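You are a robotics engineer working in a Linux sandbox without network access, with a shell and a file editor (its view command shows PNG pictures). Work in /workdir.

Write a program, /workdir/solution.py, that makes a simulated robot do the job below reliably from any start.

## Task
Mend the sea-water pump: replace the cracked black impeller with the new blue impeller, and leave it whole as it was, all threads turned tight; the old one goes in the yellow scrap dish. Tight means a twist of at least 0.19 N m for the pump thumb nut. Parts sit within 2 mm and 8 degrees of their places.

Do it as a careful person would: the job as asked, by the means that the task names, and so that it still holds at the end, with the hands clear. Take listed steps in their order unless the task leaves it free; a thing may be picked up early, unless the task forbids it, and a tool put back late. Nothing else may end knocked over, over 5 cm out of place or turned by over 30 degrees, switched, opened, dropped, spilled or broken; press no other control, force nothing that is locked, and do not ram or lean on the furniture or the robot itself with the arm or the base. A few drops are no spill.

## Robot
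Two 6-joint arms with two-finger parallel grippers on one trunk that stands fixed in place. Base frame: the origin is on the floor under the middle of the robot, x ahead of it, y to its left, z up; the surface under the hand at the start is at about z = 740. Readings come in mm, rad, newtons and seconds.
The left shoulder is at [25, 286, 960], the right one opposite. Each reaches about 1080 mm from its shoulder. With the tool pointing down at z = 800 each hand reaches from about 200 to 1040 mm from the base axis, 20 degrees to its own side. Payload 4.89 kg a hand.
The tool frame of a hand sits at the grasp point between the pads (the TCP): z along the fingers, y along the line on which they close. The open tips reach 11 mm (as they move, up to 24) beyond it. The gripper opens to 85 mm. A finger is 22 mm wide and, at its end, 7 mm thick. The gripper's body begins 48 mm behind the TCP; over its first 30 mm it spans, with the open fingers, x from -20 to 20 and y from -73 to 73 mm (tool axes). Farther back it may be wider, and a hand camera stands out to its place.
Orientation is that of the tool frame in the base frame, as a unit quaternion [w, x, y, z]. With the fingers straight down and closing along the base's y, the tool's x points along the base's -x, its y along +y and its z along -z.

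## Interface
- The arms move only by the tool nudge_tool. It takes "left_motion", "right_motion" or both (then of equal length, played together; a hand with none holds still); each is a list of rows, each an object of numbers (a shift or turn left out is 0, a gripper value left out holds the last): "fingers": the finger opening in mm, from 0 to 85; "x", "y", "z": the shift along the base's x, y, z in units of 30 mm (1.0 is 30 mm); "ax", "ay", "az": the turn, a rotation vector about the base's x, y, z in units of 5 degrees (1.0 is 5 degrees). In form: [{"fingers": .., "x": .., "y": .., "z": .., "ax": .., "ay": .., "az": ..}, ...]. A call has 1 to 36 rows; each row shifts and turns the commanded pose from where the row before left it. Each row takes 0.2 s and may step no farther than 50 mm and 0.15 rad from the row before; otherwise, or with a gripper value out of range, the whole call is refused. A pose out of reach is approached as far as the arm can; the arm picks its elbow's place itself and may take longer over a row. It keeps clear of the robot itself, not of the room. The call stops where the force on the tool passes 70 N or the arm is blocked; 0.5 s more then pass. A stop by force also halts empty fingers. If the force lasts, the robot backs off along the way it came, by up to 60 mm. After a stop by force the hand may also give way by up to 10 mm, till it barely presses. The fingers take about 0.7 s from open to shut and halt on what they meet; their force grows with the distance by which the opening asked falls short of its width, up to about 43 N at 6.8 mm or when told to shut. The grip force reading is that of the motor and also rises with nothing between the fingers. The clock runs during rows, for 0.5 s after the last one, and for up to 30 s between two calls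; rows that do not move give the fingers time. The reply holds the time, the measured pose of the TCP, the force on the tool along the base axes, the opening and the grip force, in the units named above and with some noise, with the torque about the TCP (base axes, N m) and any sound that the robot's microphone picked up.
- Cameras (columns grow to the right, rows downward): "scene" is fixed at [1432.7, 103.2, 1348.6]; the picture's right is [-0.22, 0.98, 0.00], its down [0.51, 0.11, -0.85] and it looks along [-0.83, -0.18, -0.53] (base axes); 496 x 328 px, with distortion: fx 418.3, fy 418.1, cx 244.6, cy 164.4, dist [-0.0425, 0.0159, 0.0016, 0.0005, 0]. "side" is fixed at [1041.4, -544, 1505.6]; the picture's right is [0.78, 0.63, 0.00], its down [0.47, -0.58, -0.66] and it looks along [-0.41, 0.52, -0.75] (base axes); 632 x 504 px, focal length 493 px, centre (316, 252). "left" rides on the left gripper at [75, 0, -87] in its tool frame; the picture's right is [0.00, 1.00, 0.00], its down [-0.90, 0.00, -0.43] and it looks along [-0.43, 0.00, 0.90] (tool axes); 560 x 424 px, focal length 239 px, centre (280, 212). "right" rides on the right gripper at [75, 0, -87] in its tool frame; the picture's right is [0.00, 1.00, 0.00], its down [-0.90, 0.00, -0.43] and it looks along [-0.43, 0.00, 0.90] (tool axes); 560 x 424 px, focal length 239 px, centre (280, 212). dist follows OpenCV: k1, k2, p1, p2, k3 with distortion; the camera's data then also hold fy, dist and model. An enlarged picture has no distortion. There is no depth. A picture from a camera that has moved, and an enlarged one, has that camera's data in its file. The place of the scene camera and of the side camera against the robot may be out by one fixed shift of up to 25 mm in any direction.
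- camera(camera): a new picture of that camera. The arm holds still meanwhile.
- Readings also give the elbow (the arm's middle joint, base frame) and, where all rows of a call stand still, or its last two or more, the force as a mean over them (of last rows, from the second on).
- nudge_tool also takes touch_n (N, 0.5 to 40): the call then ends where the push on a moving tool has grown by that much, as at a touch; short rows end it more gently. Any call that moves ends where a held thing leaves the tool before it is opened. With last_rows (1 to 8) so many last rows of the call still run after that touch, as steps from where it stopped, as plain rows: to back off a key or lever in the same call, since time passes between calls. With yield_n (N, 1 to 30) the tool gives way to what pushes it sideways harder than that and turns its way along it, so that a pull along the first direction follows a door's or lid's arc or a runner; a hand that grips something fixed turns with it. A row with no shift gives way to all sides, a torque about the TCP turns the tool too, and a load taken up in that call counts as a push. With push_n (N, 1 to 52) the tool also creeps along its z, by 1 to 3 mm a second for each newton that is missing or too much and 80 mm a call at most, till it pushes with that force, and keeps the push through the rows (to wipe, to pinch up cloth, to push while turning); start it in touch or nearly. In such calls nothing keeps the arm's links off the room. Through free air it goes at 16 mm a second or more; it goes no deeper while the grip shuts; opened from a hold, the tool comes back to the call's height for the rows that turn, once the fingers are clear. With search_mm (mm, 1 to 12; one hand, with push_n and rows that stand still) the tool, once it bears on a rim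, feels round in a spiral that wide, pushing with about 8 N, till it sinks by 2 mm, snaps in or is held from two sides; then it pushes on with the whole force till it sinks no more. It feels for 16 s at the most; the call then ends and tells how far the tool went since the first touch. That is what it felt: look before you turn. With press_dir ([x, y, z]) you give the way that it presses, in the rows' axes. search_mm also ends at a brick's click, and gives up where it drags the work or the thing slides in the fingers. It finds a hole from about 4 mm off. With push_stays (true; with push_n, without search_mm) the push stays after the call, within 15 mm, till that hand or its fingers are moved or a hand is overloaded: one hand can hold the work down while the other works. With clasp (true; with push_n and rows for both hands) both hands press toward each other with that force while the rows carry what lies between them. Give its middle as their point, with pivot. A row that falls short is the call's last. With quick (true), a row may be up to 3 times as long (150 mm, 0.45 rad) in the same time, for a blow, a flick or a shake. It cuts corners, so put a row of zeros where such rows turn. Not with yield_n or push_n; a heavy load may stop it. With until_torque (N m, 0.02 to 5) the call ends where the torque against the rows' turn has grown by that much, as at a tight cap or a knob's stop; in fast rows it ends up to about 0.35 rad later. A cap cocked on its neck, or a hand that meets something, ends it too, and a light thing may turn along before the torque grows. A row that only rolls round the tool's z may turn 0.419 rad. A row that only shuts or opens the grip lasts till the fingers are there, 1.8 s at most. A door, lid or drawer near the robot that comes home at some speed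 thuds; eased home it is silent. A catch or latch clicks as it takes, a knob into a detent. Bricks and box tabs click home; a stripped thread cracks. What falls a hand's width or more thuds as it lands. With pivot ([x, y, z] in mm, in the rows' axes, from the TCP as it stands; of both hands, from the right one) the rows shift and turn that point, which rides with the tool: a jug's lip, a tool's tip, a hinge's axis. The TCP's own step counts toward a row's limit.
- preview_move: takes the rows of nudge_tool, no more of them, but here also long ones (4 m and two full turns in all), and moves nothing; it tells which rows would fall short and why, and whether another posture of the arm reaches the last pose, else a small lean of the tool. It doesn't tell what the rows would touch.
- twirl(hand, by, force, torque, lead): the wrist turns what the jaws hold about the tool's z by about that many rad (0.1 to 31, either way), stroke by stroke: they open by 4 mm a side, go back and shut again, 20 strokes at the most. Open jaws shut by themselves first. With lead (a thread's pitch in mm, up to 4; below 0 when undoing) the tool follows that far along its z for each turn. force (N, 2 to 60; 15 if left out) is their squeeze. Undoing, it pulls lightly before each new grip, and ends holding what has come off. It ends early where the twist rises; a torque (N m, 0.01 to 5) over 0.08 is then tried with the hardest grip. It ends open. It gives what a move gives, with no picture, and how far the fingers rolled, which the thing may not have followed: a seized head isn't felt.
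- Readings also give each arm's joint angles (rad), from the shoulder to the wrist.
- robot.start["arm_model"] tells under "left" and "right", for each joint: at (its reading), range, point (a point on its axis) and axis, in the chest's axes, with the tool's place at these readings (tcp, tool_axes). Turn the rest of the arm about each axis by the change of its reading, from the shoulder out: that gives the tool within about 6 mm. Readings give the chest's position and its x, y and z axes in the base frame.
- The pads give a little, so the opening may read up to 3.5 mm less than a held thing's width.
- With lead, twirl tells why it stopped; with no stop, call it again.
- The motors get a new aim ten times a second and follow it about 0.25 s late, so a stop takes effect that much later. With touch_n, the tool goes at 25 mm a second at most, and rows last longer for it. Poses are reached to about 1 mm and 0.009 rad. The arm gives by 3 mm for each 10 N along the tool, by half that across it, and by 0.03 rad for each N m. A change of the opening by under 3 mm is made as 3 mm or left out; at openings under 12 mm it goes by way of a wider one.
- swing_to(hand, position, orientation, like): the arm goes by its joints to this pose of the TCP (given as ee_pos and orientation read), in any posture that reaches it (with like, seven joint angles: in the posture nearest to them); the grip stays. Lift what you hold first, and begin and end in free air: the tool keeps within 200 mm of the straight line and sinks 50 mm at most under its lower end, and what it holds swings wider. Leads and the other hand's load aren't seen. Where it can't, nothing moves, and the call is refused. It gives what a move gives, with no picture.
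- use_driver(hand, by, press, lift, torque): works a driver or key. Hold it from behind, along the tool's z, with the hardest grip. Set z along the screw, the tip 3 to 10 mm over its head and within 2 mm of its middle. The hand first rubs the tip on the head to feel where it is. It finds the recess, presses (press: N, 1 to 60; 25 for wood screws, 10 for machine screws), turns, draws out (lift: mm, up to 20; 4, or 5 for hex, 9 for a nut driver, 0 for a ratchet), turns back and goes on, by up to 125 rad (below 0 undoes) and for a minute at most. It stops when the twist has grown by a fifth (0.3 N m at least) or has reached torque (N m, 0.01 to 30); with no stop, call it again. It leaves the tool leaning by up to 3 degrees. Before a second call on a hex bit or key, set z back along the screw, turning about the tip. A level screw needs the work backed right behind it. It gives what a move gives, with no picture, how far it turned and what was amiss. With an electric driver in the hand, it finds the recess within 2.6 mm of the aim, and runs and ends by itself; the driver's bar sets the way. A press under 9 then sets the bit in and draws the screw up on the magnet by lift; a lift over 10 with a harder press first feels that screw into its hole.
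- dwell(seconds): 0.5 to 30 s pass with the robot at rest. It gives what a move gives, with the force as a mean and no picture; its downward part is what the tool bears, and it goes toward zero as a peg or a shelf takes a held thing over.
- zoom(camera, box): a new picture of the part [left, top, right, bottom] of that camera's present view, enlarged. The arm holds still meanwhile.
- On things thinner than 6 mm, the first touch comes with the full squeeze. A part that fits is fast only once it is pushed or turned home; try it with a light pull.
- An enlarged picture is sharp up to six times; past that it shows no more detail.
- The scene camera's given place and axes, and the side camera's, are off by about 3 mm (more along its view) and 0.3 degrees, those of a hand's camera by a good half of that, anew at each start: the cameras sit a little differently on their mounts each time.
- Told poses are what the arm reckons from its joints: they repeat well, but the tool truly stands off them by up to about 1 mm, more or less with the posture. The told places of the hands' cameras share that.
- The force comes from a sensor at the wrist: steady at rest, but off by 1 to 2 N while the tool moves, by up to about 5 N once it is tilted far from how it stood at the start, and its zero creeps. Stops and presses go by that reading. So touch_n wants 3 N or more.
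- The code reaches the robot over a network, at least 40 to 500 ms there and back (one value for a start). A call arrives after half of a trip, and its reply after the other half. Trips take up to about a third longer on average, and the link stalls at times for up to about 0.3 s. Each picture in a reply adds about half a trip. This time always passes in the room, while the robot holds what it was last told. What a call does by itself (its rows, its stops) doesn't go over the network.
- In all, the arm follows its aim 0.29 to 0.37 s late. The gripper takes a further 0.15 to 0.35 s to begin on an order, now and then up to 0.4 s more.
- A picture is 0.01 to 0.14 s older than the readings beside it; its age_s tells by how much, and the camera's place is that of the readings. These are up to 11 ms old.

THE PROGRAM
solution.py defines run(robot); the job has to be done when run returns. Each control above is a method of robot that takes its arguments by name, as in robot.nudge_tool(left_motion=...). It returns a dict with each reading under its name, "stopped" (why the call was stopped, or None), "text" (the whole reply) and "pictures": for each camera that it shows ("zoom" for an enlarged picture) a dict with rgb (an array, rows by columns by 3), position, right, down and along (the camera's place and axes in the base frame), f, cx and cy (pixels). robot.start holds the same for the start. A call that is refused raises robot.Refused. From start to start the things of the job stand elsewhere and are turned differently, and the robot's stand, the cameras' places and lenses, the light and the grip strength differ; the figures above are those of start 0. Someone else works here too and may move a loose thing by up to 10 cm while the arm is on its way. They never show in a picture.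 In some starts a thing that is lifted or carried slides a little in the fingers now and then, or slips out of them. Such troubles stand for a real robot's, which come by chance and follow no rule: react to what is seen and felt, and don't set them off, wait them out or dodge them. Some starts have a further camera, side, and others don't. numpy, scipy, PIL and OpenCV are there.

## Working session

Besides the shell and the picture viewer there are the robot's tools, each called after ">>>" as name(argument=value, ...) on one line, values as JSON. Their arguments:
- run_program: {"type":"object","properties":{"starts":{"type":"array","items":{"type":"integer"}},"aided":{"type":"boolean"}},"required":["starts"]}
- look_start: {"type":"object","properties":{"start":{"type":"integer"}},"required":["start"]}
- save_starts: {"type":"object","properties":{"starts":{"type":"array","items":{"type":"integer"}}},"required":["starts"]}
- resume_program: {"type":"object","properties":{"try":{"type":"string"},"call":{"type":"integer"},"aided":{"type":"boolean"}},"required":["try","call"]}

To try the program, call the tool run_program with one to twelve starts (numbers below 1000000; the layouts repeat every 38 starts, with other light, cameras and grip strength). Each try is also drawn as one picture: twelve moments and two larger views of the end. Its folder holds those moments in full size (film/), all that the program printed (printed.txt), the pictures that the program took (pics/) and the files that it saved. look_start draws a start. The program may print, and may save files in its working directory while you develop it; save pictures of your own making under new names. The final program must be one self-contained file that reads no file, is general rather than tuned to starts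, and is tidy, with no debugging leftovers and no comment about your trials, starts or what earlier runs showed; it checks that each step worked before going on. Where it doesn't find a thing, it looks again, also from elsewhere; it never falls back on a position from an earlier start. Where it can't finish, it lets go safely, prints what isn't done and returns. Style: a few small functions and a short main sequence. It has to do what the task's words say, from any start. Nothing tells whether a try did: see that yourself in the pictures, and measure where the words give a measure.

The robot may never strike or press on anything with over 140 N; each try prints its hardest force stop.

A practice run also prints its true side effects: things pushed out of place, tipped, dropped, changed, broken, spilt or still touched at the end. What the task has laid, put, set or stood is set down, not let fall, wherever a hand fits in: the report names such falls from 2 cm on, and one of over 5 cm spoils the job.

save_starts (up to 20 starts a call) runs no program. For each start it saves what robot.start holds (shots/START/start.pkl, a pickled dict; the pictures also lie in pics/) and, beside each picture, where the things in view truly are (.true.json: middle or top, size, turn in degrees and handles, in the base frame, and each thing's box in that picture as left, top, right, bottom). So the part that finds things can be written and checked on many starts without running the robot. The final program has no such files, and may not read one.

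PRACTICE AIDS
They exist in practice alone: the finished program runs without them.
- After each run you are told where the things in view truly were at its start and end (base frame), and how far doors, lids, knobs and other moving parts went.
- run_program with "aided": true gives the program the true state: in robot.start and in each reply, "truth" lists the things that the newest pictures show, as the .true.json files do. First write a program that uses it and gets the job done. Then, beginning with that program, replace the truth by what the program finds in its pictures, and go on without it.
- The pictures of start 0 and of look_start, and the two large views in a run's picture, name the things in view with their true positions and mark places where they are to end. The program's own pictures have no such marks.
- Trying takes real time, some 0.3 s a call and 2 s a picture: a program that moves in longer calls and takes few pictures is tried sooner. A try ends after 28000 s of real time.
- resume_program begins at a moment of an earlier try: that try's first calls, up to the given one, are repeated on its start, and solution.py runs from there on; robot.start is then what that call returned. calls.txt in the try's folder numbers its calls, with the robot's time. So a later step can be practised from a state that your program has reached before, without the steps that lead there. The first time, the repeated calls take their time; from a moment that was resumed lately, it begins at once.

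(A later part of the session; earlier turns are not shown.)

```bash
cd /workdir && sed -n 420,760p solution.py
```

```text
        if stop or "out of reach" in self.reply["text"]:
            self.aim = self.hand
        if "left the tool" in stop:
            self.dropped = True
            raise Trouble("a part slipped out of the fingers")
        if stop and not options or "blocked" in stop:
            raise Trouble("the hand met something on its way")
        return bool(stop)

    def move(self, target, step=45, fingers=None, **options):
        """Go straight to the target, in rows of about this step; a large turn is made first, on the spot."""
        turn = self.heading(target) + self.wrist(target) - self.heading(self.aim) - self.wrist(self.aim)
        rows = roll(turn if abs(turn) > 45 else 0)
        way = gap(self.aim @ pose(yaw=turn if rows else 0), target)
        count = min(int(max(np.linalg.norm(way[:3]) / step, np.linalg.norm(way[3:]) / 8)) + 1, 36 - len(rows))
        rows += [dict(zip(self.KEYS, (way / self.UNITS / count).tolist()))] * count
        if fingers is not None:
            rows[0] = {**rows[0], "fingers": fingers}
        return self.play(rows, **options)

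    def creep(self, target):
        """Go slowly to a target close to things, without touching any."""
        if self.move(target, 5, touch_n=6):
            self.bumps += [place(self.hand, [0, side * (self.read("width") / 2 + 4), -23]) for side in (-1, 1)]
            raise Trouble("something is in the way of the fingers")

    def trim(self, target):
        """Take note of what the hand is off a target that it went to, so that later moves make up for it."""
        self.aim = shifted(target, np.round(gap(target, self.hand) / FINEST / 1.1) * FINEST)

    def shove(self, target):
        """Go slowly to a target at this height against a drag, making up for what the arm gives; then ease off."""
        for _ in range(3):
            self.move(pose(*(target - self.hand)[:2, 3]) @ self.aim, 3)
        self.move(pose(*(self.hand - self.aim)[:2, 3]) @ self.aim, 3)

    def rise(self, z, step=45, **options):
        """Go straight up to this height, if the hand is lower."""
        return self.aim[2, 3] < z - 2 and self.move(upright(self.aim, z), step, **options)

    def grip(self, opening):
        self.play([{"fingers": opening}])
        self.dropped = False

    def holds(self, part):
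        """Whether the fingers press on something that may be the part, which gives if it is soft."""
        _, asked, width = part.fingers
        return asked + (-3 if part.soft else 2) < self.read("width") < width + 5 and self.read("grasp_force") > 0.4

    def look(self, at=None, radius=0.0):
        """A picture of the hand's camera, enlarged to the circle of this radius round a point if one is given."""
        if at is None:
            self.reply.update(self.robot.camera(camera=self.side))
            return View(self.reply["pictures"][self.side], self.mount)
        pixels = self.whole.project(arc(radius, 0)[:, 0] + at, self.hand @ self.camera)
        size = np.array(self.whole.rgb.shape[1::-1])
        half = size / 2 * np.clip((np.ptp(pixels, axis=0) / size).max(), 1 / 6, 0.95)
        middle = np.clip((pixels.max(0) + pixels.min(0)) / 2, half, size - half)
        self.reply.update(self.robot.zoom(camera=self.side, box=np.r_[middle - half, middle + half].round(1).tolist()))
        return View(self.reply["pictures"]["zoom"], self.mount)


# ---------------------------------------------------------------- the job

TABLE, MAT, DISH_FLOOR, PLATE_TOP, STUD_TOP = 740.0, 749.0, 753.0, 761.0, 837.0
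ON_TOP = 785.0          # what lies higher than this lies on the pump
NUT_TURNS = 6.2         # from the start of the thread to the seat, at 1 mm a turn
TWIST = 0.3             # N m; the nuts are turned this tight
SEEN = 0.4              # the share of an outline that has to show
LOOKOUTS = ((-130, 30, 1030), (-290, 0, 1030), (-130, 70, 920), (-130, 0, 920), (-40, 90, 920),
            (-260, 70, 920), (-260, 0, 920), (-20, 0, 960), (-130, 30, 1130))    # x and y are from the pump


@dataclass(eq=False)
class Item:
    """One loose part of the pump."""
    part: Part
    seat: np.ndarray            # its place, in the pump's frame
    entry: float                # how far over that it first meets the studs or the shaft
    aside: tuple                # where, from the pump, it is best laid down
    on_pump: bool = True
    at: np.ndarray = None       # where it last lay
    spot: np.ndarray = None     # where there is room for it
    held: np.ndarray = None     # its pose in the hand

    def hand_for(self, goal, lift=0.0):
        """The upright pose of the hand that holds the item this far over the goal."""
        hand = pose(yaw=yaw_of(goal) - yaw_of(self.held))
        return pose(*goal[:3, 3] + [0, 0, lift] - place(hand, self.held[:3, 3])) @ hand


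class Job:
    """The steps of the repair, and what is known of the things."""

    def __init__(self, robot):
        self.arms = [Arm(robot, "right"), Arm(robot, "left")]
        self.pump = None        # its pose: on the mat, under its axis
        self.home = None        # where it stood, if it had to be pulled closer
        self.dish = None
        self.load = None        # the item that is being carried
        self.misses = []        # where the fingers closed on nothing, since they last held something
        self.nuts = [Item(NUT, pose(yaw=angle) @ pose(STUD_CIRCLE, 0, 77, -angle), 11, (-30, 129)) for angle in STUDS]
        self.cover = Item(COVER, pose(z=72), 16, (-270, 130))
        self.chamber = Item(CHAMBER, pose(z=46), 42, (-170, 20))
        self.old = Item(OLD_IMPELLER, pose(z=46), 22, (-130, 90))
        self.new = Item(NEW_IMPELLER, pose(z=46), 22, (-130, 90), on_pump=False)
        self.items = self.nuts + [self.cover, self.chamber, self.old, self.new]

    # ------------------------------------------------------------ getting about

    def travel(self, target, fingers=85, step=45):
        """Go to the target, crossing at a height that clears the pump; empty fingers open on the way."""
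        arm, fingers = self.arm, None if self.load else fingers
        if apart(arm.aim, target) > 3:
            arm.rise(CLEAR, step)
            if target[2, 3] < CLEAR:
                arm.move(upright(target, CLEAR), step, fingers)
        arm.move(target, step, fingers)

    @staticmethod
    def stand_aside(arm):
        arm.rise(1100)
        arm.move(pose(420, arm.base[1] * 1.15, 1100))

    # ------------------------------------------------------------ finding things

    def levels(self, part, near):
        """The heights at which the part may stand near this pose."""
        if part is PLATE:
            return [MAT]
        if near[2, 3] > ON_TOP:
            return next([MAT + item.seat[2, 3], STUD_TOP] for item in self.items if item.part is part)
        x, y, _ = place(np.linalg.inv(self.pump), near[:3, 3])
        off_plate, off_mat = max(abs(x) - 95, abs(y) - 70), max(abs(x) - 420, abs(y - 25) - 165)
        beside = {MAT: max(off_mat, -off_plate), PLATE_TOP: off_plate, TABLE: -off_mat}
        return [z for z in beside if beside[z] < 10]

    def sightings(self, part, last, spread):
        """Look round from one place after another, and give each pose where the part may be, once."""
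        x, y = (REACH - 30, -40) if self.pump is None else self.pump[:2, 3]
        known = [item.at for item in self.items if item.part is part and not item.on_pump and item.at is not None]
        for dx, dy, z in LOOKOUTS:
            self.travel(pose(x + dx, y + dy, z))
            view = self.arm.look()
            regions = [] if last is None else [(last[:2, 3], 110)]
            for centre, radius in regions + [(view.camera[:2, 3] + [0.2 * (z - MAT), 0], z - MAT - 20)]:
                for at, share in ranked(view, part, candidates(view, part, MAT, centre, radius, 8), spread):
                    fresh, clear_of_leaflet = all(apart(at, other) > 18 for other in known), at[1, 3] > y - 135
                    if fresh and clear_of_leaflet and share > (0.52 if part is PLATE else 0.22):
                        known.append(at)
                        yield at

    def see(self, part, near, levels, radius, spread):
        """The part's pose in an enlarged picture from where the hand is, or None."""
        view = self.arm.look(place(near, [0, 0, part.face]), part.radius + min(radius, 10))
        if spread is ASKEW:
            at, share = match_loose(view, part, levels, near, radius)
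        else:
            at, share = match(view, part, levels, near[:2, 3], radius, spread)
        return at if share > SEEN else None

    def find(self, part, last, *likely, spread=LEVEL):
        """The pose of a part: where it last was, near another likely pose, or wherever it is now."""
        for guess in chain([] if last is None else [last], likely, self.sightings(part, last, spread)):
            for _ in range(3):
                self.travel(self.arm.within_reach(pose(*guess[:2, 3] + [20, 0], CLEAR)), step=30 if self.load else 45)
                at = self.see(part, guess, self.levels(part, guess), 20, ASKEW if part.holds else spread)
                if at is None or part.holds and sum(apart(at, miss) < 8 for miss in self.misses) > 1:
                    break
                if apart(at, guess) < 4:
                    return turned_like(at, 0 if last is None else yaw_of(last), part.period)
                guess = at
        raise Trouble(f"the {part.name} is not to be found")

    def find_pump(self):
        self.pump = self.find(PLATE, self.pump)

    def lift_off_seat(self, item):
        """How far over its seat the item is, if it is on its studs or shaft; else None."""
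        if item.on_pump:
            self.find_pump()
            seat = self.pump @ item.seat
            at = self.see(item.part, seat, [seat[2, 3], seat[2, 3] + 6], 6, UPRIGHT)
            if at is not None and apart(at, seat) < 3 and at[2, 3] > seat[2, 3] - 2:
                return at[2, 3] - seat[2, 3]
        return None

    def seated(self, item):
        lift = self.lift_off_seat(item)
        return lift is not None and lift < 2

    def free_mat(self):
        """A map of where the mat round the pump is free, and its points, 3 mm apart."""
        self.travel(pose(*self.pump[:2, 3] + [-170, 30], 1030))
        top, points = self.arm.look().top_view(self.pump[:2, 3], MAT, 360, 3)
        away = np.linalg.norm(points - self.pump[:3, 3], axis=-1)
        mat = np.nanmedian(top[(away > 120) & (away < 140)], axis=0)
        free = (np.abs(blue_share(top) - blue_share(mat)) < 0.05) & (top.sum(-1) > 0.4 * mat.sum())
        return cv2.medianBlur(free.astype(np.uint8), 3), points

    def free_spot(self, item):
        """A spot on the mat for the item, away from the leaflet, that leaves room for the larger ones to come."""
        free, points = self.free_mat()
        to_nuts = np.min([np.linalg.norm(points - nut.at[:3, 3], axis=-1) for nut in self.nuts
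                          if nut.at is not None and not nut.on_pump] + [np.full(free.shape, np.inf)], axis=0)
        free[to_nuts < NUT.radius] = 0      # they are as grey as the mat
        offset = (points - self.pump[:3, 3])[..., :2]
        barred = (self.arm.distance(points) > REACH - 20) | (np.linalg.norm(offset, axis=-1) < 120)
        larger = [other for other in (self.chamber, self.cover)
                  if other.spot is None and other.part.radius > item.part.radius]
        for each in larger + [item]:
            room = 3 * cv2.distanceTransform(free, cv2.DIST_L2, 5) - each.part.radius
            bother = np.linalg.norm(offset - each.aside, axis=-1) + 10 * np.maximum(16 - room, 0)
            bother += 10 * np.maximum(-20 - offset[..., 1], 0) + 1e6 * (barred | (room < 5))
            if each.part is NUT:        # it bounces if it slips
                bother += 2 * abs(offset[..., 1] - each.aside[1]) + 4 * np.maximum(70 - to_nuts, 0)
            best = np.unravel_index(bother.argmin(), room.shape)
            free[np.linalg.norm(points - points[best], axis=-1) < each.part.radius + 8] = 0
        if bother[best] > 1e6:
            raise Trouble(f"there is no room to lay down the {item.part.name}")
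        return pose(*points[best], yaw_of(self.pump))

    # ------------------------------------------------------------ setting up

    def choose_arm(self):
        """Find the pump, take the nearer arm, and put the other out of the way."""
        self.stand_aside(self.arms[1])
        self.pump = next(self.sightings(PLATE, None, UPRIGHT), None)
        if self.pump is None:
            raise Trouble("the pump is not to be found")
        self.pump = turned_like(self.pump, 0, 180)
        self.arms.sort(key=lambda arm: arm.distance(self.pump[:3, 3]))
        if self.arms[0] is not self.arm:
            self.stand_aside(self.arm)

    def see_nuts(self):
        """A picture of the closed pump, and the pixels of the middles of its nuts' tops."""
        view = self.arm.look(place(self.pump, [0, 0, 92]), 62)
        for pump in (self.pump, self.pump @ pose(yaw=180)):
            seats = [pump @ nut.seat for nut in self.nuts]
            found = [match(view, NUT, [seat[2, 3]], seat[:2, 3], 12, UPRIGHT) for seat in seats]
            if min(share for _, share in found) > SEEN:
                self.pump = pump
                return view, view.project(np.array([place(at, [0, 0, NUT.face]) for at, _ in found]))
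        raise Trouble("the thumb nuts are not to be seen")

    def calibrate(self):
        """Work out how the camera sits on the hand, from pictures of the nuts with the wrist turned three ways."""
        self.pump = upright(self.find(PLATE, self.pump, spread=UPRIGHT), MAT)
        sights = []
        for yaw in (100, -100, 0):
            self.travel(self.arm.within_reach(pose(*self.pump[:2, 3], CLEAR, yaw)))
            sights.append(self.see_nuts())
        tops = np.array([place(nut.seat, [0, 0, NUT.face]) for nut in self.nuts])

        def errors(values):
            nuts = place(self.pump @ pose(*values[6:8], 0, values[8]), tops)
            pixels = [view.project(nuts, view.told @ moved(values[:6])) - seen for view, seen in sights]
            return np.r_[np.ravel(pixels) / 0.4, values[:6] / [2, 2, 2, 0.2, 0.2, 0.2]]

        best = least_squares(errors, np.zeros(9))
        if np.abs(best.fun).max() > 8:
            raise Trouble("the pictures of the pump do not agree")
        self.arm.mount = moved(best.x[:6])

    def excess(self):
        """How much closer along x the pump has to be for the hand to reach all its nuts."""
        self.find_pump()
        beyond = max(self.arm.distance((self.pump @ nut.seat)[:3, 3]) for nut in self.nuts) - REACH
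        return beyond * self.arm.distance(self.pump[:3, 3]) / (self.pump[0, 3] - self.arm.base[0])

    def pull_within_reach(self):
        """Slide the pump a little closer if it is too far, holding it across its nearest nut and its knob."""
        arm, excess = self.arm, self.excess()
        if excess < 4:
            return
        self.home = self.pump if self.home is None else self.home
        angle = min(STUDS, key=lambda stud: np.cos(np.radians(stud + yaw_of(self.pump))))
        hold = turned_like(self.pump @ pose(yaw=angle) @ pose(20.4, 0, 100, 90), 0, 180)
        self.travel(upright(hold, CLEAR), 70)
        arm.creep(hold)
        arm.grip(50)
        arm.shove(pose(-excess) @ hold)
        arm.grip(70)
        self.pump = pose(-excess) @ self.pump
        if self.excess() > 6:
            raise Trouble("the pump does not come closer")

    # ------------------------------------------------------------ handling parts

    def obstacles(self, item):
        """Points on the things that the hand has to keep clear of when it takes the item."""
        things = [(other.part.outline, other.at) for other in self.items if other is not item and not other.on_pump]
        things += [(PLATE_RIM, self.pump), (DISH_RIM, self.dish)]
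        if item.part is NUT or not item.on_pump:
            things += [(PUMP_BULK, self.pump)]
            things += [(NUT_TOP, self.pump @ nut.seat) for nut in self.nuts if nut is not item]
        return np.vstack([place(at, edges[:, 0]) for edges, at in things if at is not None] + self.arm.bumps)

    def best_hold(self, item, at):
        """The hold on the item that leaves the hand room, and from which a fallen nut can be stood up."""
        part, arm, obstacles = item.part, self.arm, self.obstacles(item)
        holds = [at @ hold for hold in part.holds]
        holds += [pose(*place(hold, PADS), yaw_of(hold)) @ pose(*-PADS) for hold in holds]      # with the hand upright
        if part is NUT:
            depth = 17.5 if tilt_of(at) < 120 else 21.5
            holds = [head @ pitched(lean) @ pose(-lean / 6, 0, depth)
                     for head in turned(pose(*place(at, NUT_HEAD)), 5) for lean in (0, -LEAN, LEAN)]

        def bother(hold):
            held = np.linalg.inv(hold) @ at
            return (np.interp(clearance(hold, part.fingers[0], obstacles), (-30, 0, 3, 12), (150, 25, 2, 0))
                    + max(arm.distance(place(hold, WRIST)) - REACH - 10, 0)
                    + tilt_of(righting(held) @ held) / 4 + tilt_of(hold) / 6 + abs(yaw_of(hold)) / 100)

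        return min((hold for hold in holds if abs(arm.wrist(hold)) < 168), key=bother)

    def grasp(self, item, at):
        """Close the fingers on the item where it lies."""
        part, arm, hold = item.part, self.arm, self.best_hold(item, at)
        above = hold @ pose(z=30)
        self.travel(upright(above, CLEAR), part.fingers[0])
        arm.creep(above)
        arm.trim(above)
        if not item.on_pump and tilt_of(at) < 0.1:
            now = self.see(part, at, [at[2, 3]], 4, LEVEL)
            if now is None or apart(now, at) > 2:
                raise Trouble(f"the {part.name} has moved")
        arm.creep(hold)
        arm.grip(part.fingers[1])
        at = turned_like(at, yaw_of(hold) - yaw_of(part.holds[0]), part.turn)
        item.held = np.linalg.inv(arm.hand) @ at
        item.held[1, 3] = (np.linalg.inv(hold) @ at)[1, 3]      # the fingers centre it

    def pick_up(self, item):
        """Find the item, on the pump or off it, take it and lift it clear."""
        part, lift = item.part, self.lift_off_seat(item)
        seat = self.pump @ item.seat
        if lift is None:
```

```bash
cd /workdir && sed -n 760,1029p solution.py
```

```text
        if lift is None:
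            likely = [seat] if item.on_pump or item.held is not None else []
            at = item.at = self.find(part, item.at, *likely)
            item.on_pump = at[2, 3] > ON_TOP
        else:
            at = pose(z=lift) @ seat
        if part is NUT and apart(at, seat) < 3 and tilt_of(at) < 5:
            self.unscrew(item, at[2, 3] - seat[2, 3])
        else:
            self.grasp(item, at)
        if not self.arm.holds(part):
            self.misses.append(at)
            raise Trouble(f"the {part.name} is not in the fingers")
        self.load, self.misses = item, []
        self.lift_clear()
        if tilt_of(item.held) > 10:
            raise Trouble(f"the {part.name} is not upright in the fingers")

    def lift_clear(self):
        """Lift the load: gently, as long as it may be on the studs or the shaft."""
        arm, item = self.arm, self.load
        if item.on_pump and arm.rise(min(arm.aim[2, 3] + item.entry + 3, CLEAR), 5, touch_n=30):
            self.load = None
            raise Trouble(f"the {item.part.name} sticks")
        arm.rise(CLEAR, 25)
        item.on_pump = False

    def lower(self, goal, depth, force):
        """Lower the load onto the goal, or by depth below it, till it bears; gives how far over the goal it is."""
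        self.arm.move(self.load.hand_for(goal, -depth), 2, touch_n=force)
        return self.arm.hand[2, 3] - self.load.hand_for(goal)[2, 3]

    def feel_in(self, goal):
        """Let the load feel its way onto its studs; gives how far over the goal it ends."""
        self.arm.play([{}], push_n=8, search_mm=3)
        self.arm.aim = self.arm.hand
        return self.arm.hand[2, 3] - self.load.hand_for(goal)[2, 3]

    def release(self):
        """Open the fingers and take them away upwards."""
        self.arm.grip(self.load.part.fingers[0])
        self.load = None
        self.arm.rise(CLEAR, 20)

    def set_down(self, goal):
        """Stand the load on a level."""
        arm, item = self.arm, self.load
        goal = turned_like(goal, yaw_of(self.best_hold(item, goal) @ item.held), item.part.turn)
        self.travel(item.hand_for(goal, 35), step=30)
        if arm.move(item.hand_for(goal, 10), 5, touch_n=5):
            item.spot = None
            raise Trouble(f"something is in the way of the {item.part.name}")
        self.lower(goal, 0 if item.part.soft else 10, 4)
        item.at = goal
        self.release()

    def stand_up(self, goal):
        """Lay down a nut that is held askew, leaning the hand sideways to stand it up as far as that goes."""
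        arm, item, lean = self.arm, self.load, righting(self.load.held)
        goal = pose(*goal[:3, 3], arm.heading(goal) + (105 if lean[0, 2] > 0 else -75))
        hand = goal @ lean @ pose(*-place(item.held, NUT_HEAD))
        self.travel(pose(z=90) @ goal, step=30)
        arm.move(pose(z=40) @ hand)
        arm.move(pose(z=5) @ hand, 2, touch_n=4)
        item.at = upright(hand @ item.held, goal[2, 3])
        self.release()

    def lay_aside(self):
        item = self.load
        if item.spot is None:
            item.spot = self.free_spot(item)
        (self.stand_up if tilt_of(item.held) > 10 else self.set_down)(item.spot)

    def free_hand(self):
        """Begin afresh: lay down what the hand holds, or note where it lost it, and lift the hand clear."""
        arm, item = self.arm, self.load
        if item and arm.dropped:
            item.at = upright(arm.hand @ item.held, MAT)
            item.on_pump = apart(item.at, self.pump) < 80
            self.release()
        elif item:
            self.lift_clear()
            self.lay_aside()
        elif arm.aim[2, 3] < CLEAR - 2:
            arm.grip(min(arm.read("width") + 8, 85))
            arm.rise(CLEAR, 20)

    def check_hold(self):
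        """Measure how the load sits in the fingers."""
        item, hand = self.load, self.arm.hand
        part, guess = item.part, hand @ item.held
        if part.soft:
            squash = (self.arm.read("width") - 0.4) / part.fingers[2]
            part = replace(part, outline=part.outline * [squash, 1, 1], period=180)
        at = self.see(part, guess, [guess[2, 3]], 4, GRIPPED)
        if at is None or apart(at, guess) > 3 or not -1.3 < (at - guess)[2, 3] < 2.8 or tilt_of(at) > 3:
            raise Trouble(f"the {part.name} has slid in the fingers")
        if part.soft:       # the size at which it shows tells little of its distance
            ray = place(guess, [0, 0, part.face]) - (hand @ self.arm.camera)[:3, 3]
            at[:3, 3] -= ray * (at - guess)[2, 3] / ray[2]
        item.held = np.linalg.inv(hand) @ turned_like(at, yaw_of(guess), part.period)

    def install(self):
        """Put the load on its studs or shaft."""
        arm, item, part = self.arm, self.load, self.load.part
        self.find_pump()
        seat = turned_like(self.pump @ item.seat, arm.heading(self.pump) + yaw_of(item.held), part.turn)
        self.travel(item.hand_for(seat, item.entry + 12), step=20)
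        self.check_hold()
        for lift in (item.entry + 7, item.entry + 3):
            arm.move(item.hand_for(seat, lift))
            arm.trim(item.hand_for(seat, lift))
        item.on_pump = True
        goal = pose(z=NUT_TURNS - 1) @ seat if part is NUT else seat
        left = self.lower(goal, 0 if part.soft else 3, 4)
        if left > 2.5 and part.soft:
            left = self.lower(goal, 0, 15) - item.entry / 3     # it sinks the rest of the way when it is let go
        elif left > 2.5:
            left = self.feel_in(goal)
        if left > 2.5:
            raise Trouble(f"the {part.name} does not go on")
        if part is NUT:
            self.screw_on(seat)
        else:
            self.release()

    # ------------------------------------------------------------ the nuts

    def over_nut(self, seat, wrist):
        """The hand's pose on a nut at which the turning fingers clear the knob."""
        at = pose(*seat[:2, 3], seat[2, 3] + 33)
        return at @ pose(yaw=self.arm.heading(at) + wrist)

    def go_round_nut(self, hold):
        self.travel(pose(z=20) @ hold, 31)
        self.arm.trim(pose(z=20) @ hold)
        self.arm.creep(hold)

    def unscrew(self, nut, lift):
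        """Turn the nut off, pulling lightly, and end with it in the fingers."""
        arm, seat = self.arm, self.pump @ nut.seat
        hold = self.over_nut(seat, -WRIST_RANGE)
        self.go_round_nut(hold)
        for stroke in range(11):
            unloaded = arm.read("ft_force")[2]
            arm.play([{"fingers": NUT.fingers[1]}, {"z": 0.08}] + roll(2 * WRIST_RANGE))
            if not arm.holds(NUT):
                break
            if stroke >= NUT_TURNS - lift - 1.5 and arm.read("ft_force")[2] > unloaded - 2.5:
                nut.held = np.linalg.inv(arm.hand) @ upright(arm.hand, seat[2, 3] + NUT_TURNS + 1)
                if not arm.rise(hold[2, 3] + 8, 1.5, touch_n=5):
                    return
                arm.move(pose(z=2.4) @ self.over_nut(seat, WRIST_RANGE), 3)
            arm.play([{"fingers": 31}, {"z": -0.08}] + roll(-2 * WRIST_RANGE))
        raise Trouble("the thumb nut does not come off")

    def screw_on(self, seat):
        """Run the nut that is held on its stud down to its seat, with a light grip."""
        arm = self.arm
        turned = arm.wrist(arm.aim) + WRIST_RANGE
        arm.play([{"z": -0.03}] + roll(-turned) + [{"fingers": 31}])
        self.load = None
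        while turned < 360 * (NUT_TURNS + 1):
            arm.move(self.over_nut(seat, WRIST_RANGE))
            resists = arm.play([{"fingers": 22}] + roll(-2 * WRIST_RANGE), until_torque=0.13)
            arm.grip(31)
            turned += max(WRIST_RANGE - arm.wrist(arm.aim), 90)
            if resists and turned > 360 * (NUT_TURNS - 0.8):
                break
        arm.rise(CLEAR, 20)

    def twist_nut(self, hold):
        """Turn a nut with the hardest grip, a little at a time; tells whether it twice bore the twist wanted."""
        arm, reached = self.arm, 0
        arm.move(hold)
        unloaded = arm.read("ft_torque")[2]
        arm.grip(0)
        for _ in range(17):
            if reached < 2 and arm.holds(NUT):
                arm.play(roll(-4))
                reached += arm.read("ft_torque")[2] - unloaded > TWIST
        arm.grip(31)
        return reached == 2

    # ------------------------------------------------------------ the steps

    def take_off(self, item):
        item.spot = self.free_spot(item)
        self.pick_up(item)
        self.lay_aside()
        item.at = self.find(item.part, item.at)

    def in_dish(self, item):
        self.dish = self.find(DISH, self.dish)
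        if item.on_pump:
            return False
        floor = pose(z=DISH_FLOOR - MAT) @ self.dish
        view = self.arm.look(floor[:3, 3], DISH.radius)
        return match(view, item.part, [floor[2, 3]], floor[:2, 3], 32)[1] > SEEN

    def scrap(self, item):
        if not self.in_dish(item):
            self.pick_up(item)
            self.dish = self.find(DISH, self.dish)
            self.set_down(pose(z=DISH_FLOOR - MAT) @ self.dish)
            if not self.in_dish(item):
                raise Trouble(f"the {item.part.name} is not in the dish")

    def put_on(self, item):
        if not self.seated(item):
            self.pick_up(item)
            self.install()
            if not self.seated(item):
                raise Trouble(f"the {item.part.name} is not on its seat")

    def tighten(self, nut):
        self.find_pump()
        seat = self.pump @ nut.seat
        across = yaw_of(self.pump) + np.degrees(np.arctan2(nut.seat[1, 3], nut.seat[0, 3]))
        hold = turned_like(pose(*seat[:2, 3], seat[2, 3] + 29, across), self.arm.heading(seat), 180) @ pose(yaw=35)
        self.go_round_nut(hold)
        if not any(self.twist_nut(hold) for _ in range(6)) or not self.seated(nut):
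            raise Trouble("the thumb nut is not tight")

    def put_pump_back(self):
        """Push the pump back if it was pulled closer, with the open fingers against the edge of its plate."""
        if self.home is None:
            return
        self.find_pump()
        if self.home[0, 3] - self.pump[0, 3] > 5:
            start, end = self.pump @ pose(-114, 0, 15), self.home @ pose(-106, 0, 15)
            self.travel(pose(z=30) @ start)
            self.arm.creep(start)
            self.arm.shove(end)
            self.pump = self.home
            self.find_pump()
        if apart(self.pump, self.home) > 10:
            raise Trouble("the pump is not back in its place")

    def withdraw(self):
        self.travel(pose(*self.arm.aim[:2, 3] - [200, 0], 1030))

    def attempt(self, step, *items):
        """Do a step, beginning it afresh where it goes wrong; tells whether it got done."""
        for _ in range(10):
            try:
                self.free_hand()
                step(*items)
                return True
            except (Trouble, self.arm.robot.Refused) as trouble:
                print(f"Trouble: {trouble}.")
        return False


def run(robot):
    job = Job(robot)
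    casing = job.nuts + [job.cover, job.chamber]
    steps = [("find the pump", job.choose_arm),
             ("measure the pump", job.calibrate),
             ("bring the pump within reach", job.pull_within_reach),
             *((f"take off the {item.part.name}", job.take_off, item) for item in casing),
             ("scrap the old impeller", job.scrap, job.old),
             *((f"put on the {item.part.name}", job.put_on, item) for item in [job.new] + casing[::-1]),
             *(("tighten the thumb nut", job.tighten, nut) for nut in job.nuts),
             ("put the pump back", job.put_pump_back),
             ("see that the old impeller is in the dish", job.scrap, job.old)]
    while steps and job.attempt(*steps[0][1:]):
        del steps[0]
    job.attempt(job.withdraw)
    print("Not done: " + ", ".join(step[0] for step in steps) + "." if steps else "The pump is mended.")
```

>>> run_program(starts=[324,325,326,327,328,329,330,331,332,333,334,335])

```text
start 324: the program ran to its end; ended at 1025 s after 487 calls; force stops 0; side effects: none; picture: runs/050_start324/film.png
truly, at the start (base frame, mm): new blue impeller middle [647.0, 120.0, 760.0], turned 54.0 degrees; pump chamber middle [845.0, -4.0, 808.0], turned 180.0 degrees; pump cover middle [845.0, -4.0, 830.0], turned 180.0 degrees; pump thumb nut middle [845.0, -34.0, 833.0], turned 180.0 degrees; pump thumb nut middle [879.0, 24.0, 833.0], turned 180.0 degrees; pump thumb nut middle [811.0, 24.0, 833.0], turned 180.0 degrees; yellow scrap dish inside top [545.0, 10.0, 753.0], turned 180.0 degrees; yellow scrap dish middle [545.0, 10.0, 761.0], turned 180.0 degrees; pump leaflet middle [856.0, -267.0, 873.0], turned -179.0 degrees; pump pedestal middle [845.0, 5.0, 793.0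], turned 180.0 degrees
truly, at the end (base frame, mm): new blue impeller middle [844.0, 5.0, 806.0], turned 0.0 degrees; pump chamber middle [844.0, -5.0, 808.0], turned -180.0 degrees; pump cover middle [844.0, -4.0, 830.0], turned -180.0 degrees; pump thumb nut middle [844.0, -34.0, 833.0], turned 82.0 degrees; pump thumb nut middle [878.0, 25.0, 833.0], turned 58.0 degrees; pump thumb nut middle [810.0, 25.0, 833.0], turned 68.0 degrees; cracked black impeller middle [545.0, 10.0, 764.0], turned -120.0 degrees; yellow scrap dish inside top [546.0, 10.0, 753.0], turned 180.0 degrees; yellow scrap dish middle [546.0, 10.0, 761.0], turned 180.0 degrees
Trouble: the new impeller does not go on.
The pump is mended.

start 325: the program ran to its end; ended at 1043 s after 438 calls; force stops 0; side effects: none; picture: runs/050_start325/film.png
truly, at the start (base frame, mm): new blue impeller middle [650.0, 74.0, 760.0], turned -129.0 degrees; pump chamber middle [795.0, -104.0, 808.0], turned 180.0 degrees; pump cover middle [795.0, -104.0, 830.0], turned 180.0 degrees; pump thumb nut middle [795.0, -134.0, 833.0], turned 180.0 degrees; pump thumb nut middle [829.0, -76.0, 833.0], turned 180.0 degrees; pump thumb nut middle [761.0, -76.0, 833.0], turned 180.0 degrees; yellow scrap dish inside top [495.0, -90.0, 753.0], turned 180.0 degrees; pump leaflet middle [832.0, -373.0, 873.0], turned 175.0 degrees; yellow scrap dish middle [495.0, -90.0, 761.0], turned 180.0 degrees; pump pedestal middle [795.0, -95.0, 793.0], turned 180.0 degrees; pump kit board middle [795.0, -70.0, 744.0], turned 180.0 degrees
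truly, at the end (base frame, mm): new blue impeller middle [796.0, -94.0, 806.0], turned -120.0 degrees; pump chamber middle [796.0, -103.0, 808.0], turned 180.0 degrees; pump cover middle [796.0, -103.0, 830.0], turned 180.0 degrees; pump thumb nut middle [796.0, -133.0, 833.0], turned 84.0 degrees; pump thumb nut middle [829.0, -75.0, 833.0], turned 61.0 degrees; pump thumb nut middle [762.0, -75.0, 833.0], turned 69.0 degrees; cracked black impeller middle [496.0, -88.0, 764.0], turned -180.0 degrees; yellow scrap dish inside top [496.0, -89.0, 753.0], turned 180.0 degrees; yellow scrap dish middle [496.0, -89.0, 761.0], turned 180.0 degrees
The pump is mended.

start 326: the program ran to its end; ended at 904 s after 429 calls; force stops 0; side effects: none; picture: runs/050_start326/film.png
truly, at the start (base frame, mm): new blue impeller middle [653.0, 123.0, 760.0], turned 16.0 degrees; pump chamber middle [795.0, -54.0, 808.0], turned 180.0 degrees; pump cover middle [795.0, -54.0, 830.0], turned 180.0 degrees; pump thumb nut middle [795.0, -84.0, 833.0], turned 180.0 degrees; pump thumb nut middle [829.0, -26.0, 833.0], turned 180.0 degrees; pump thumb nut middle [761.0, -26.0, 833.0], turned 180.0 degrees; yellow scrap dish inside top [495.0, -40.0, 753.0], turned 180.0 degrees; pump leaflet middle [745.0, -320.0, 873.0], turned -179.0 degrees; yellow scrap dish middle [495.0, -40.0, 761.0], turned 180.0 degrees; pump kit board middle [795.0, -20.0, 744.0], turned 180.0 degrees; pump pedestal middle [795.0, -45.0, 793.0], turned 180.0 degrees
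truly, at the end (base frame, mm): new blue impeller middle [793.0, -46.0, 806.0], turned 0.0 degrees; pump chamber middle [794.0, -55.0, 808.0], turned 180.0 degrees; pump cover middle [793.0, -55.0, 830.0], turned 180.0 degrees; pump thumb nut middle [793.0, -85.0, 833.0], turned 84.0 degrees; pump thumb nut middle [827.0, -26.0, 833.0], turned 77.0 degrees; pump thumb nut middle [760.0, -26.0, 833.0], turned 63.0 degrees; cracked black impeller middle [494.0, -40.0, 764.0], turned -180.0 degrees; yellow scrap dish inside top [494.0, -40.0, 753.0], turned 180.0 degrees; yellow scrap dish middle [494.0, -40.0, 761.0], turned 180.0 degrees
The pump is mended.

start 327: the program ran to its end; ended at 973 s after 423 calls; force stops 0; side effects: none; picture: runs/050_start327/film.png
truly, at the start (base frame, mm): new blue impeller middle [676.0, 27.0, 760.0], turned 53.0 degrees; pump chamber middle [795.0, -104.0, 808.0], turned 180.0 degrees; pump cover middle [795.0, -104.0, 830.0], turned -180.0 degrees; pump thumb nut middle [795.0, -134.0, 833.0], turned -180.0 degrees; pump thumb nut middle [829.0, -76.0, 833.0], turned -180.0 degrees; pump thumb nut middle [761.0, -76.0, 833.0], turned -180.0 degrees; yellow scrap dish inside top [495.0, -90.0, 753.0], turned -180.0 degrees; pump leaflet middle [820.0, -369.0, 873.0], turned 174.0 degrees; yellow scrap dish middle [495.0, -90.0, 761.0], turned -180.0 degrees; pump pedestal middle [795.0, -95.0, 793.0], turned -180.0 degrees
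truly, at the end (base frame, mm): new blue impeller middle [795.0, -94.0, 806.0], turned 60.0 degrees; pump chamber middle [795.0, -103.0, 808.0], turned -180.0 degrees; pump cover middle [795.0, -103.0, 830.0], turned 180.0 degrees; pump thumb nut middle [795.0, -133.0, 833.0], turned 81.0 degrees; pump thumb nut middle [829.0, -74.0, 833.0], turned 74.0 degrees; pump thumb nut middle [761.0, -74.0, 833.0], turned 66.0 degrees; cracked black impeller middle [497.0, -89.0, 764.0], turned 180.0 degrees; yellow scrap dish inside top [495.0, -89.0, 753.0], turned 180.0 degrees; yellow scrap dish middle [495.0, -89.0, 761.0], turned 180.0 degrees
The pump is mended.

start 328: the program ran to its end; ended at 1035 s after 442 calls; force stops 0; side effects: none; picture: runs/050_start328/film.png
truly, at the start (base frame, mm): new blue impeller middle [604.0, 71.0, 760.0], turned 127.0 degrees; pump chamber middle [795.0, -4.0, 808.0], turned 180.0 degrees; pump cover middle [795.0, -4.0, 830.0], turned 180.0 degrees; pump thumb nut middle [795.0, -34.0, 833.0], turned 180.0 degrees; pump thumb nut middle [829.0, 24.0, 833.0], turned 180.0 degrees; pump thumb nut middle [761.0, 24.0, 833.0], turned 180.0 degrees; yellow scrap dish inside top [495.0, 10.0, 753.0], turned 180.0 degrees; pump leaflet middle [741.0, -266.0, 873.0], turned 176.0 degrees; yellow scrap dish middle [495.0, 10.0, 761.0], turned 180.0 degrees; pump kit board middle [795.0, 30.0, 744.0], turned 180.0 degrees; pump pedestal middle [795.0, 5.0, 793.0], turned 180.0 degrees
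truly, at the end (base frame, mm): new blue impeller middle [795.0, 3.0, 806.0], turned 120.0 degrees; pump chamber middle [795.0, -6.0, 808.0], turned 180.0 degrees; pump cover middle [795.0, -6.0, 830.0], turned 180.0 degrees; pump thumb nut middle [795.0, -35.0, 833.0], turned 84.0 degrees; pump thumb nut middle [828.0, 23.0, 833.0], turned 60.0 degrees; pump thumb nut middle [761.0, 23.0, 833.0], turned 64.0 degrees; cracked black impeller middle [495.0, 12.0, 764.0], turned 180.0 degrees; yellow scrap dish inside top [495.0, 9.0, 753.0], turned 180.0 degrees; yellow scrap dish middle [495.0, 9.0, 761.0], turned 180.0 degrees
Trouble: the new impeller has moved.
The pump is mended.

start 329: the program ran to its end; ended at 814 s after 426 calls; force stops 0; side effects: none; picture: runs/050_start329/film.png
truly, at the start (base frame, mm): new blue impeller middle [559.0, 40.0, 760.0], turned 85.0 degrees; pump chamber middle [795.0, -104.0, 808.0], turned 180.0 degrees; pump cover middle [795.0, -104.0, 830.0], turned -180.0 degrees; pump thumb nut middle [795.0, -134.0, 833.0], turned -180.0 degrees; pump thumb nut middle [829.0, -76.0, 833.0], turned -180.0 degrees; pump thumb nut middle [761.0, -76.0, 833.0], turned -180.0 degrees; yellow scrap dish inside top [495.0, -90.0, 753.0], turned -180.0 degrees; yellow scrap dish middle [495.0, -90.0, 761.0], turned -180.0 degrees; pump leaflet middle [846.0, -377.0, 873.0], turned 178.0 degrees; pump pedestal middle [795.0, -95.0, 793.0], turned -180.0 degrees
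truly, at the end (base frame, mm): new blue impeller middle [794.0, -95.0, 806.0], turned 121.0 degrees; pump chamber middle [794.0, -104.0, 808.0], turned 180.0 degrees; pump cover middle [795.0, -104.0, 830.0], turned 180.0 degrees; pump thumb nut middle [794.0, -134.0, 833.0], turned 86.0 degrees; pump thumb nut middle [828.0, -76.0, 833.0], turned 58.0 degrees; pump thumb nut middle [761.0, -76.0, 833.0], turned 84.0 degrees; cracked black impeller middle [496.0, -90.0, 764.0], turned -180.0 degrees; yellow scrap dish inside top [495.0, -90.0, 753.0], turned 180.0 degrees; yellow scrap dish middle [495.0, -90.0, 761.0], turned 180.0 degrees
The pump is mended.

start 330: the program ran to its end; ended at 879 s after 434 calls; force stops 0; side effects: none; picture: runs/050_start330/film.png
truly, at the start (base frame, mm): new blue impeller middle [630.0, 113.0, 760.0], turned 143.0 degrees; pump chamber middle [795.0, -54.0, 808.0], turned 180.0 degrees; pump cover middle [795.0, -54.0, 830.0], turned 180.0 degrees; pump thumb nut middle [795.0, -84.0, 833.0], turned 180.0 degrees; pump thumb nut middle [829.0, -26.0, 833.0], turned 180.0 degrees; pump thumb nut middle [761.0, -26.0, 833.0], turned 180.0 degrees; yellow scrap dish inside top [495.0, -40.0, 753.0], turned 180.0 degrees; yellow scrap dish middle [495.0, -40.0, 761.0], turned 180.0 degrees; pump leaflet middle [766.0, -326.0, 873.0], turned -174.0 degrees; pump pedestal middle [795.0, -45.0, 793.0], turned 180.0 degrees; pump kit board middle [795.0, -20.0, 744.0], turned 180.0 degrees
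truly, at the end (base frame, mm): new blue impeller middle [794.0, -46.0, 806.0], turned 120.0 degrees; pump chamber middle [795.0, -55.0, 808.0], turned -180.0 degrees; pump cover middle [795.0, -54.0, 830.0], turned 180.0 degrees; pump thumb nut middle [795.0, -85.0, 833.0], turned 82.0 degrees; pump thumb nut middle [828.0, -26.0, 833.0], turned 66.0 degrees; pump thumb nut middle [761.0, -26.0, 833.0], turned 67.0 degrees; cracked black impeller middle [494.0, -40.0, 764.0], turned 180.0 degrees; yellow scrap dish inside top [495.0, -40.0, 753.0], turned 180.0 degrees; yellow scrap dish middle [495.0, -40.0, 761.0], turned 180.0 degrees
Trouble: the chamber has moved.
The pump is mended.

start 331: the program ran to its end; ended at 932 s after 491 calls; force stops 0; side effects: none; picture: runs/050_start331/film.png
truly, at the start (base frame, mm): new blue impeller middle [747.0, 14.0, 760.0], turned -112.0 degrees; pump chamber middle [895.0, -104.0, 808.0], turned 180.0 degrees; pump cover middle [895.0, -104.0, 830.0], turned 180.0 degrees; pump thumb nut middle [895.0, -134.0, 833.0], turned 180.0 degrees; pump thumb nut middle [929.0, -76.0, 833.0], turned 180.0 degrees; pump thumb nut middle [861.0, -76.0, 833.0], turned 180.0 degrees; yellow scrap dish inside top [595.0, -90.0, 753.0], turned 180.0 degrees; yellow scrap dish middle [595.0, -90.0, 761.0], turned 180.0 degrees; pump leaflet middle [769.0, -371.0, 873.0], turned -175.0 degrees
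truly, at the end (base frame, mm): new blue impeller middle [897.0, -94.0, 806.0], turned 1.0 degrees; pump chamber middle [898.0, -104.0, 808.0], turned -180.0 degrees; pump cover middle [898.0, -104.0, 830.0], turned 180.0 degrees; pump thumb nut middle [898.0, -134.0, 833.0], turned 69.0 degrees; pump thumb nut middle [931.0, -75.0, 833.0], turned 64.0 degrees; pump thumb nut middle [864.0, -75.0, 833.0], turned 82.0 degrees; cracked black impeller middle [594.0, -91.0, 764.0], turned -180.0 degrees; yellow scrap dish inside top [594.0, -90.0, 753.0], turned 180.0 degrees; yellow scrap dish middle [594.0, -90.0, 761.0], turned 180.0 degrees
Trouble: the chamber has slid in the fingers.
The pump is mended.

start 332: the program ran to its end; ended at 970 s after 443 calls; force stops 0; side effects: none; picture: runs/050_start332/film.png
truly, at the start (base frame, mm): new blue impeller middle [588.0, 181.0, 760.0], turned 25.0 degrees; pump chamber middle [795.0, -4.0, 808.0], turned 180.0 degrees; pump cover middle [795.0, -4.0, 830.0], turned 180.0 degrees; pump thumb nut middle [795.0, -34.0, 833.0], turned 180.0 degrees; pump thumb nut middle [829.0, 24.0, 833.0], turned 180.0 degrees; pump thumb nut middle [761.0, 24.0, 833.0], turned 180.0 degrees; yellow scrap dish inside top [495.0, 10.0, 753.0], turned 180.0 degrees; yellow scrap dish middle [495.0, 10.0, 761.0], turned 180.0 degrees; pump leaflet middle [862.0, -258.0, 873.0], turned 178.0 degrees; pump kit board middle [795.0, 30.0, 744.0], turned 180.0 degrees; pump pedestal middle [795.0, 5.0, 793.0], turned 180.0 degrees
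truly, at the end (base frame, mm): new blue impeller middle [794.0, 5.0, 806.0], turned 1.0 degrees; pump chamber middle [795.0, -5.0, 808.0], turned 180.0 degrees; pump cover middle [794.0, -4.0, 830.0], turned 180.0 degrees; pump thumb nut middle [795.0, -34.0, 833.0], turned 70.0 degrees; pump thumb nut middle [828.0, 24.0, 833.0], turned 41.0 degrees; pump thumb nut middle [761.0, 24.0, 833.0], turned 76.0 degrees; cracked black impeller middle [495.0, 10.0, 764.0], turned -180.0 degrees; yellow scrap dish inside top [495.0, 10.0, 753.0], turned 180.0 degrees; yellow scrap dish middle [495.0, 10.0, 761.0], turned 180.0 degrees
The pump is mended.

start 333: the program ran to its end; ended at 1143 s after 492 calls; force stops 0; side effects: none; picture: runs/050_start333/film.png
truly, at the start (base frame, mm): new blue impeller middle [550.0, 46.0, 760.0], turned -55.0 degrees; pump chamber middle [795.0, -104.0, 808.0], turned 180.0 degrees; pump cover middle [795.0, -104.0, 830.0], turned 180.0 degrees; pump thumb nut middle [795.0, -134.0, 833.0], turned 180.0 degrees; pump thumb nut middle [829.0, -76.0, 833.0], turned 180.0 degrees; pump thumb nut middle [761.0, -76.0, 833.0], turned 180.0 degrees; yellow scrap dish inside top [495.0, -90.0, 753.0], turned 180.0 degrees; pump leaflet middle [756.0, -369.0, 873.0], turned -179.0 degrees; yellow scrap dish middle [495.0, -90.0, 761.0], turned 180.0 degrees; pump pedestal middle [795.0, -95.0, 793.0], turned 180.0 degrees; pump kit board middle [795.0, -70.0, 744.0], turned 180.0 degrees
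truly, at the end (base frame, mm): new blue impeller middle [795.0, -95.0, 806.0], turned -1.0 degrees; pump chamber middle [795.0, -105.0, 808.0], turned 180.0 degrees; pump cover middle [794.0, -105.0, 830.0], turned 180.0 degrees; pump thumb nut middle [795.0, -134.0, 833.0], turned 89.0 degrees; pump thumb nut middle [829.0, -76.0, 833.0], turned 61.0 degrees; pump thumb nut middle [761.0, -75.0, 833.0], turned -114.0 degrees; cracked black impeller middle [496.0, -89.0, 764.0], turned 180.0 degrees; yellow scrap dish inside top [495.0, -90.0, 753.0], turned 180.0 degrees; yellow scrap dish middle [495.0, -90.0, 761.0], turned 180.0 degrees
Trouble: a part slipped out of the fingers.
Trouble: a part slipped out of the fingers.
Trouble: the thumb nut is not upright in the fingers.
Trouble: a part slipped out of the fingers.
The pump is mended.

start 334: the program ran to its end; ended at 889 s after 438 calls; force stops 0; side effects: none; picture: runs/050_start334/film.png
truly, at the start (base frame, mm): new blue impeller middle [618.0, 17.0, 760.0], turned -10.0 degrees; pump chamber middle [845.0, -104.0, 808.0], turned 180.0 degrees; pump cover middle [845.0, -104.0, 830.0], turned 180.0 degrees; pump thumb nut middle [845.0, -134.0, 833.0], turned 180.0 degrees; pump thumb nut middle [879.0, -76.0, 833.0], turned 180.0 degrees; pump thumb nut middle [811.0, -76.0, 833.0], turned 180.0 degrees; yellow scrap dish inside top [545.0, -90.0, 753.0], turned 180.0 degrees; pump leaflet middle [826.0, -364.0, 873.0], turned 179.0 degrees; yellow scrap dish middle [545.0, -90.0, 761.0], turned 180.0 degrees
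truly, at the end (base frame, mm): new blue impeller middle [846.0, -95.0, 806.0], turned 0.0 degrees; pump chamber middle [845.0, -104.0, 808.0], turned 180.0 degrees; pump cover middle [846.0, -104.0, 830.0], turned -180.0 degrees; pump thumb nut middle [846.0, -134.0, 833.0], turned 80.0 degrees; pump thumb nut middle [879.0, -76.0, 833.0], turned 58.0 degrees; pump thumb nut middle [812.0, -76.0, 833.0], turned 68.0 degrees; cracked black impeller middle [546.0, -87.0, 764.0], turned -180.0 degrees; yellow scrap dish inside top [545.0, -90.0, 753.0], turned 180.0 degrees; yellow scrap dish middle [545.0, -90.0, 761.0], turned 180.0 degrees
Trouble: the chamber has moved.
The pump is mended.

start 335: the program ran to its end; ended at 863 s after 428 calls; force stops 0; side effects: none; picture: runs/050_start335/film.png
truly, at the start (base frame, mm): new blue impeller middle [600.0, 115.0, 760.0], turned -52.0 degrees; pump chamber middle [795.0, -4.0, 808.0], turned 180.0 degrees; pump cover middle [795.0, -4.0, 830.0], turned 180.0 degrees; pump thumb nut middle [795.0, -34.0, 833.0], turned 180.0 degrees; pump thumb nut middle [829.0, 24.0, 833.0], turned 180.0 degrees; pump thumb nut middle [761.0, 24.0, 833.0], turned 180.0 degrees; yellow scrap dish inside top [495.0, 10.0, 753.0], turned 180.0 degrees; pump leaflet middle [753.0, -251.0, 873.0], turned 180.0 degrees; yellow scrap dish middle [495.0, 10.0, 761.0], turned 180.0 degrees; pump pedestal middle [795.0, 5.0, 793.0], turned 180.0 degrees
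truly, at the end (base frame, mm): new blue impeller middle [795.0, 5.0, 806.0], turned -60.0 degrees; pump chamber middle [796.0, -4.0, 808.0], turned 180.0 degrees; pump cover middle [796.0, -5.0, 830.0], turned -180.0 degrees; pump thumb nut middle [795.0, -34.0, 833.0], turned 84.0 degrees; pump thumb nut middle [829.0, 25.0, 833.0], turned 60.0 degrees; pump thumb nut middle [761.0, 25.0, 833.0], turned 68.0 degrees; cracked black impeller middle [497.0, 10.0, 764.0], turned -180.0 degrees; yellow scrap dish inside top [495.0, 10.0, 753.0], turned 180.0 degrees; yellow scrap dish middle [495.0, 10.0, 761.0], turned 180.0 degrees
The pump is mended.
```

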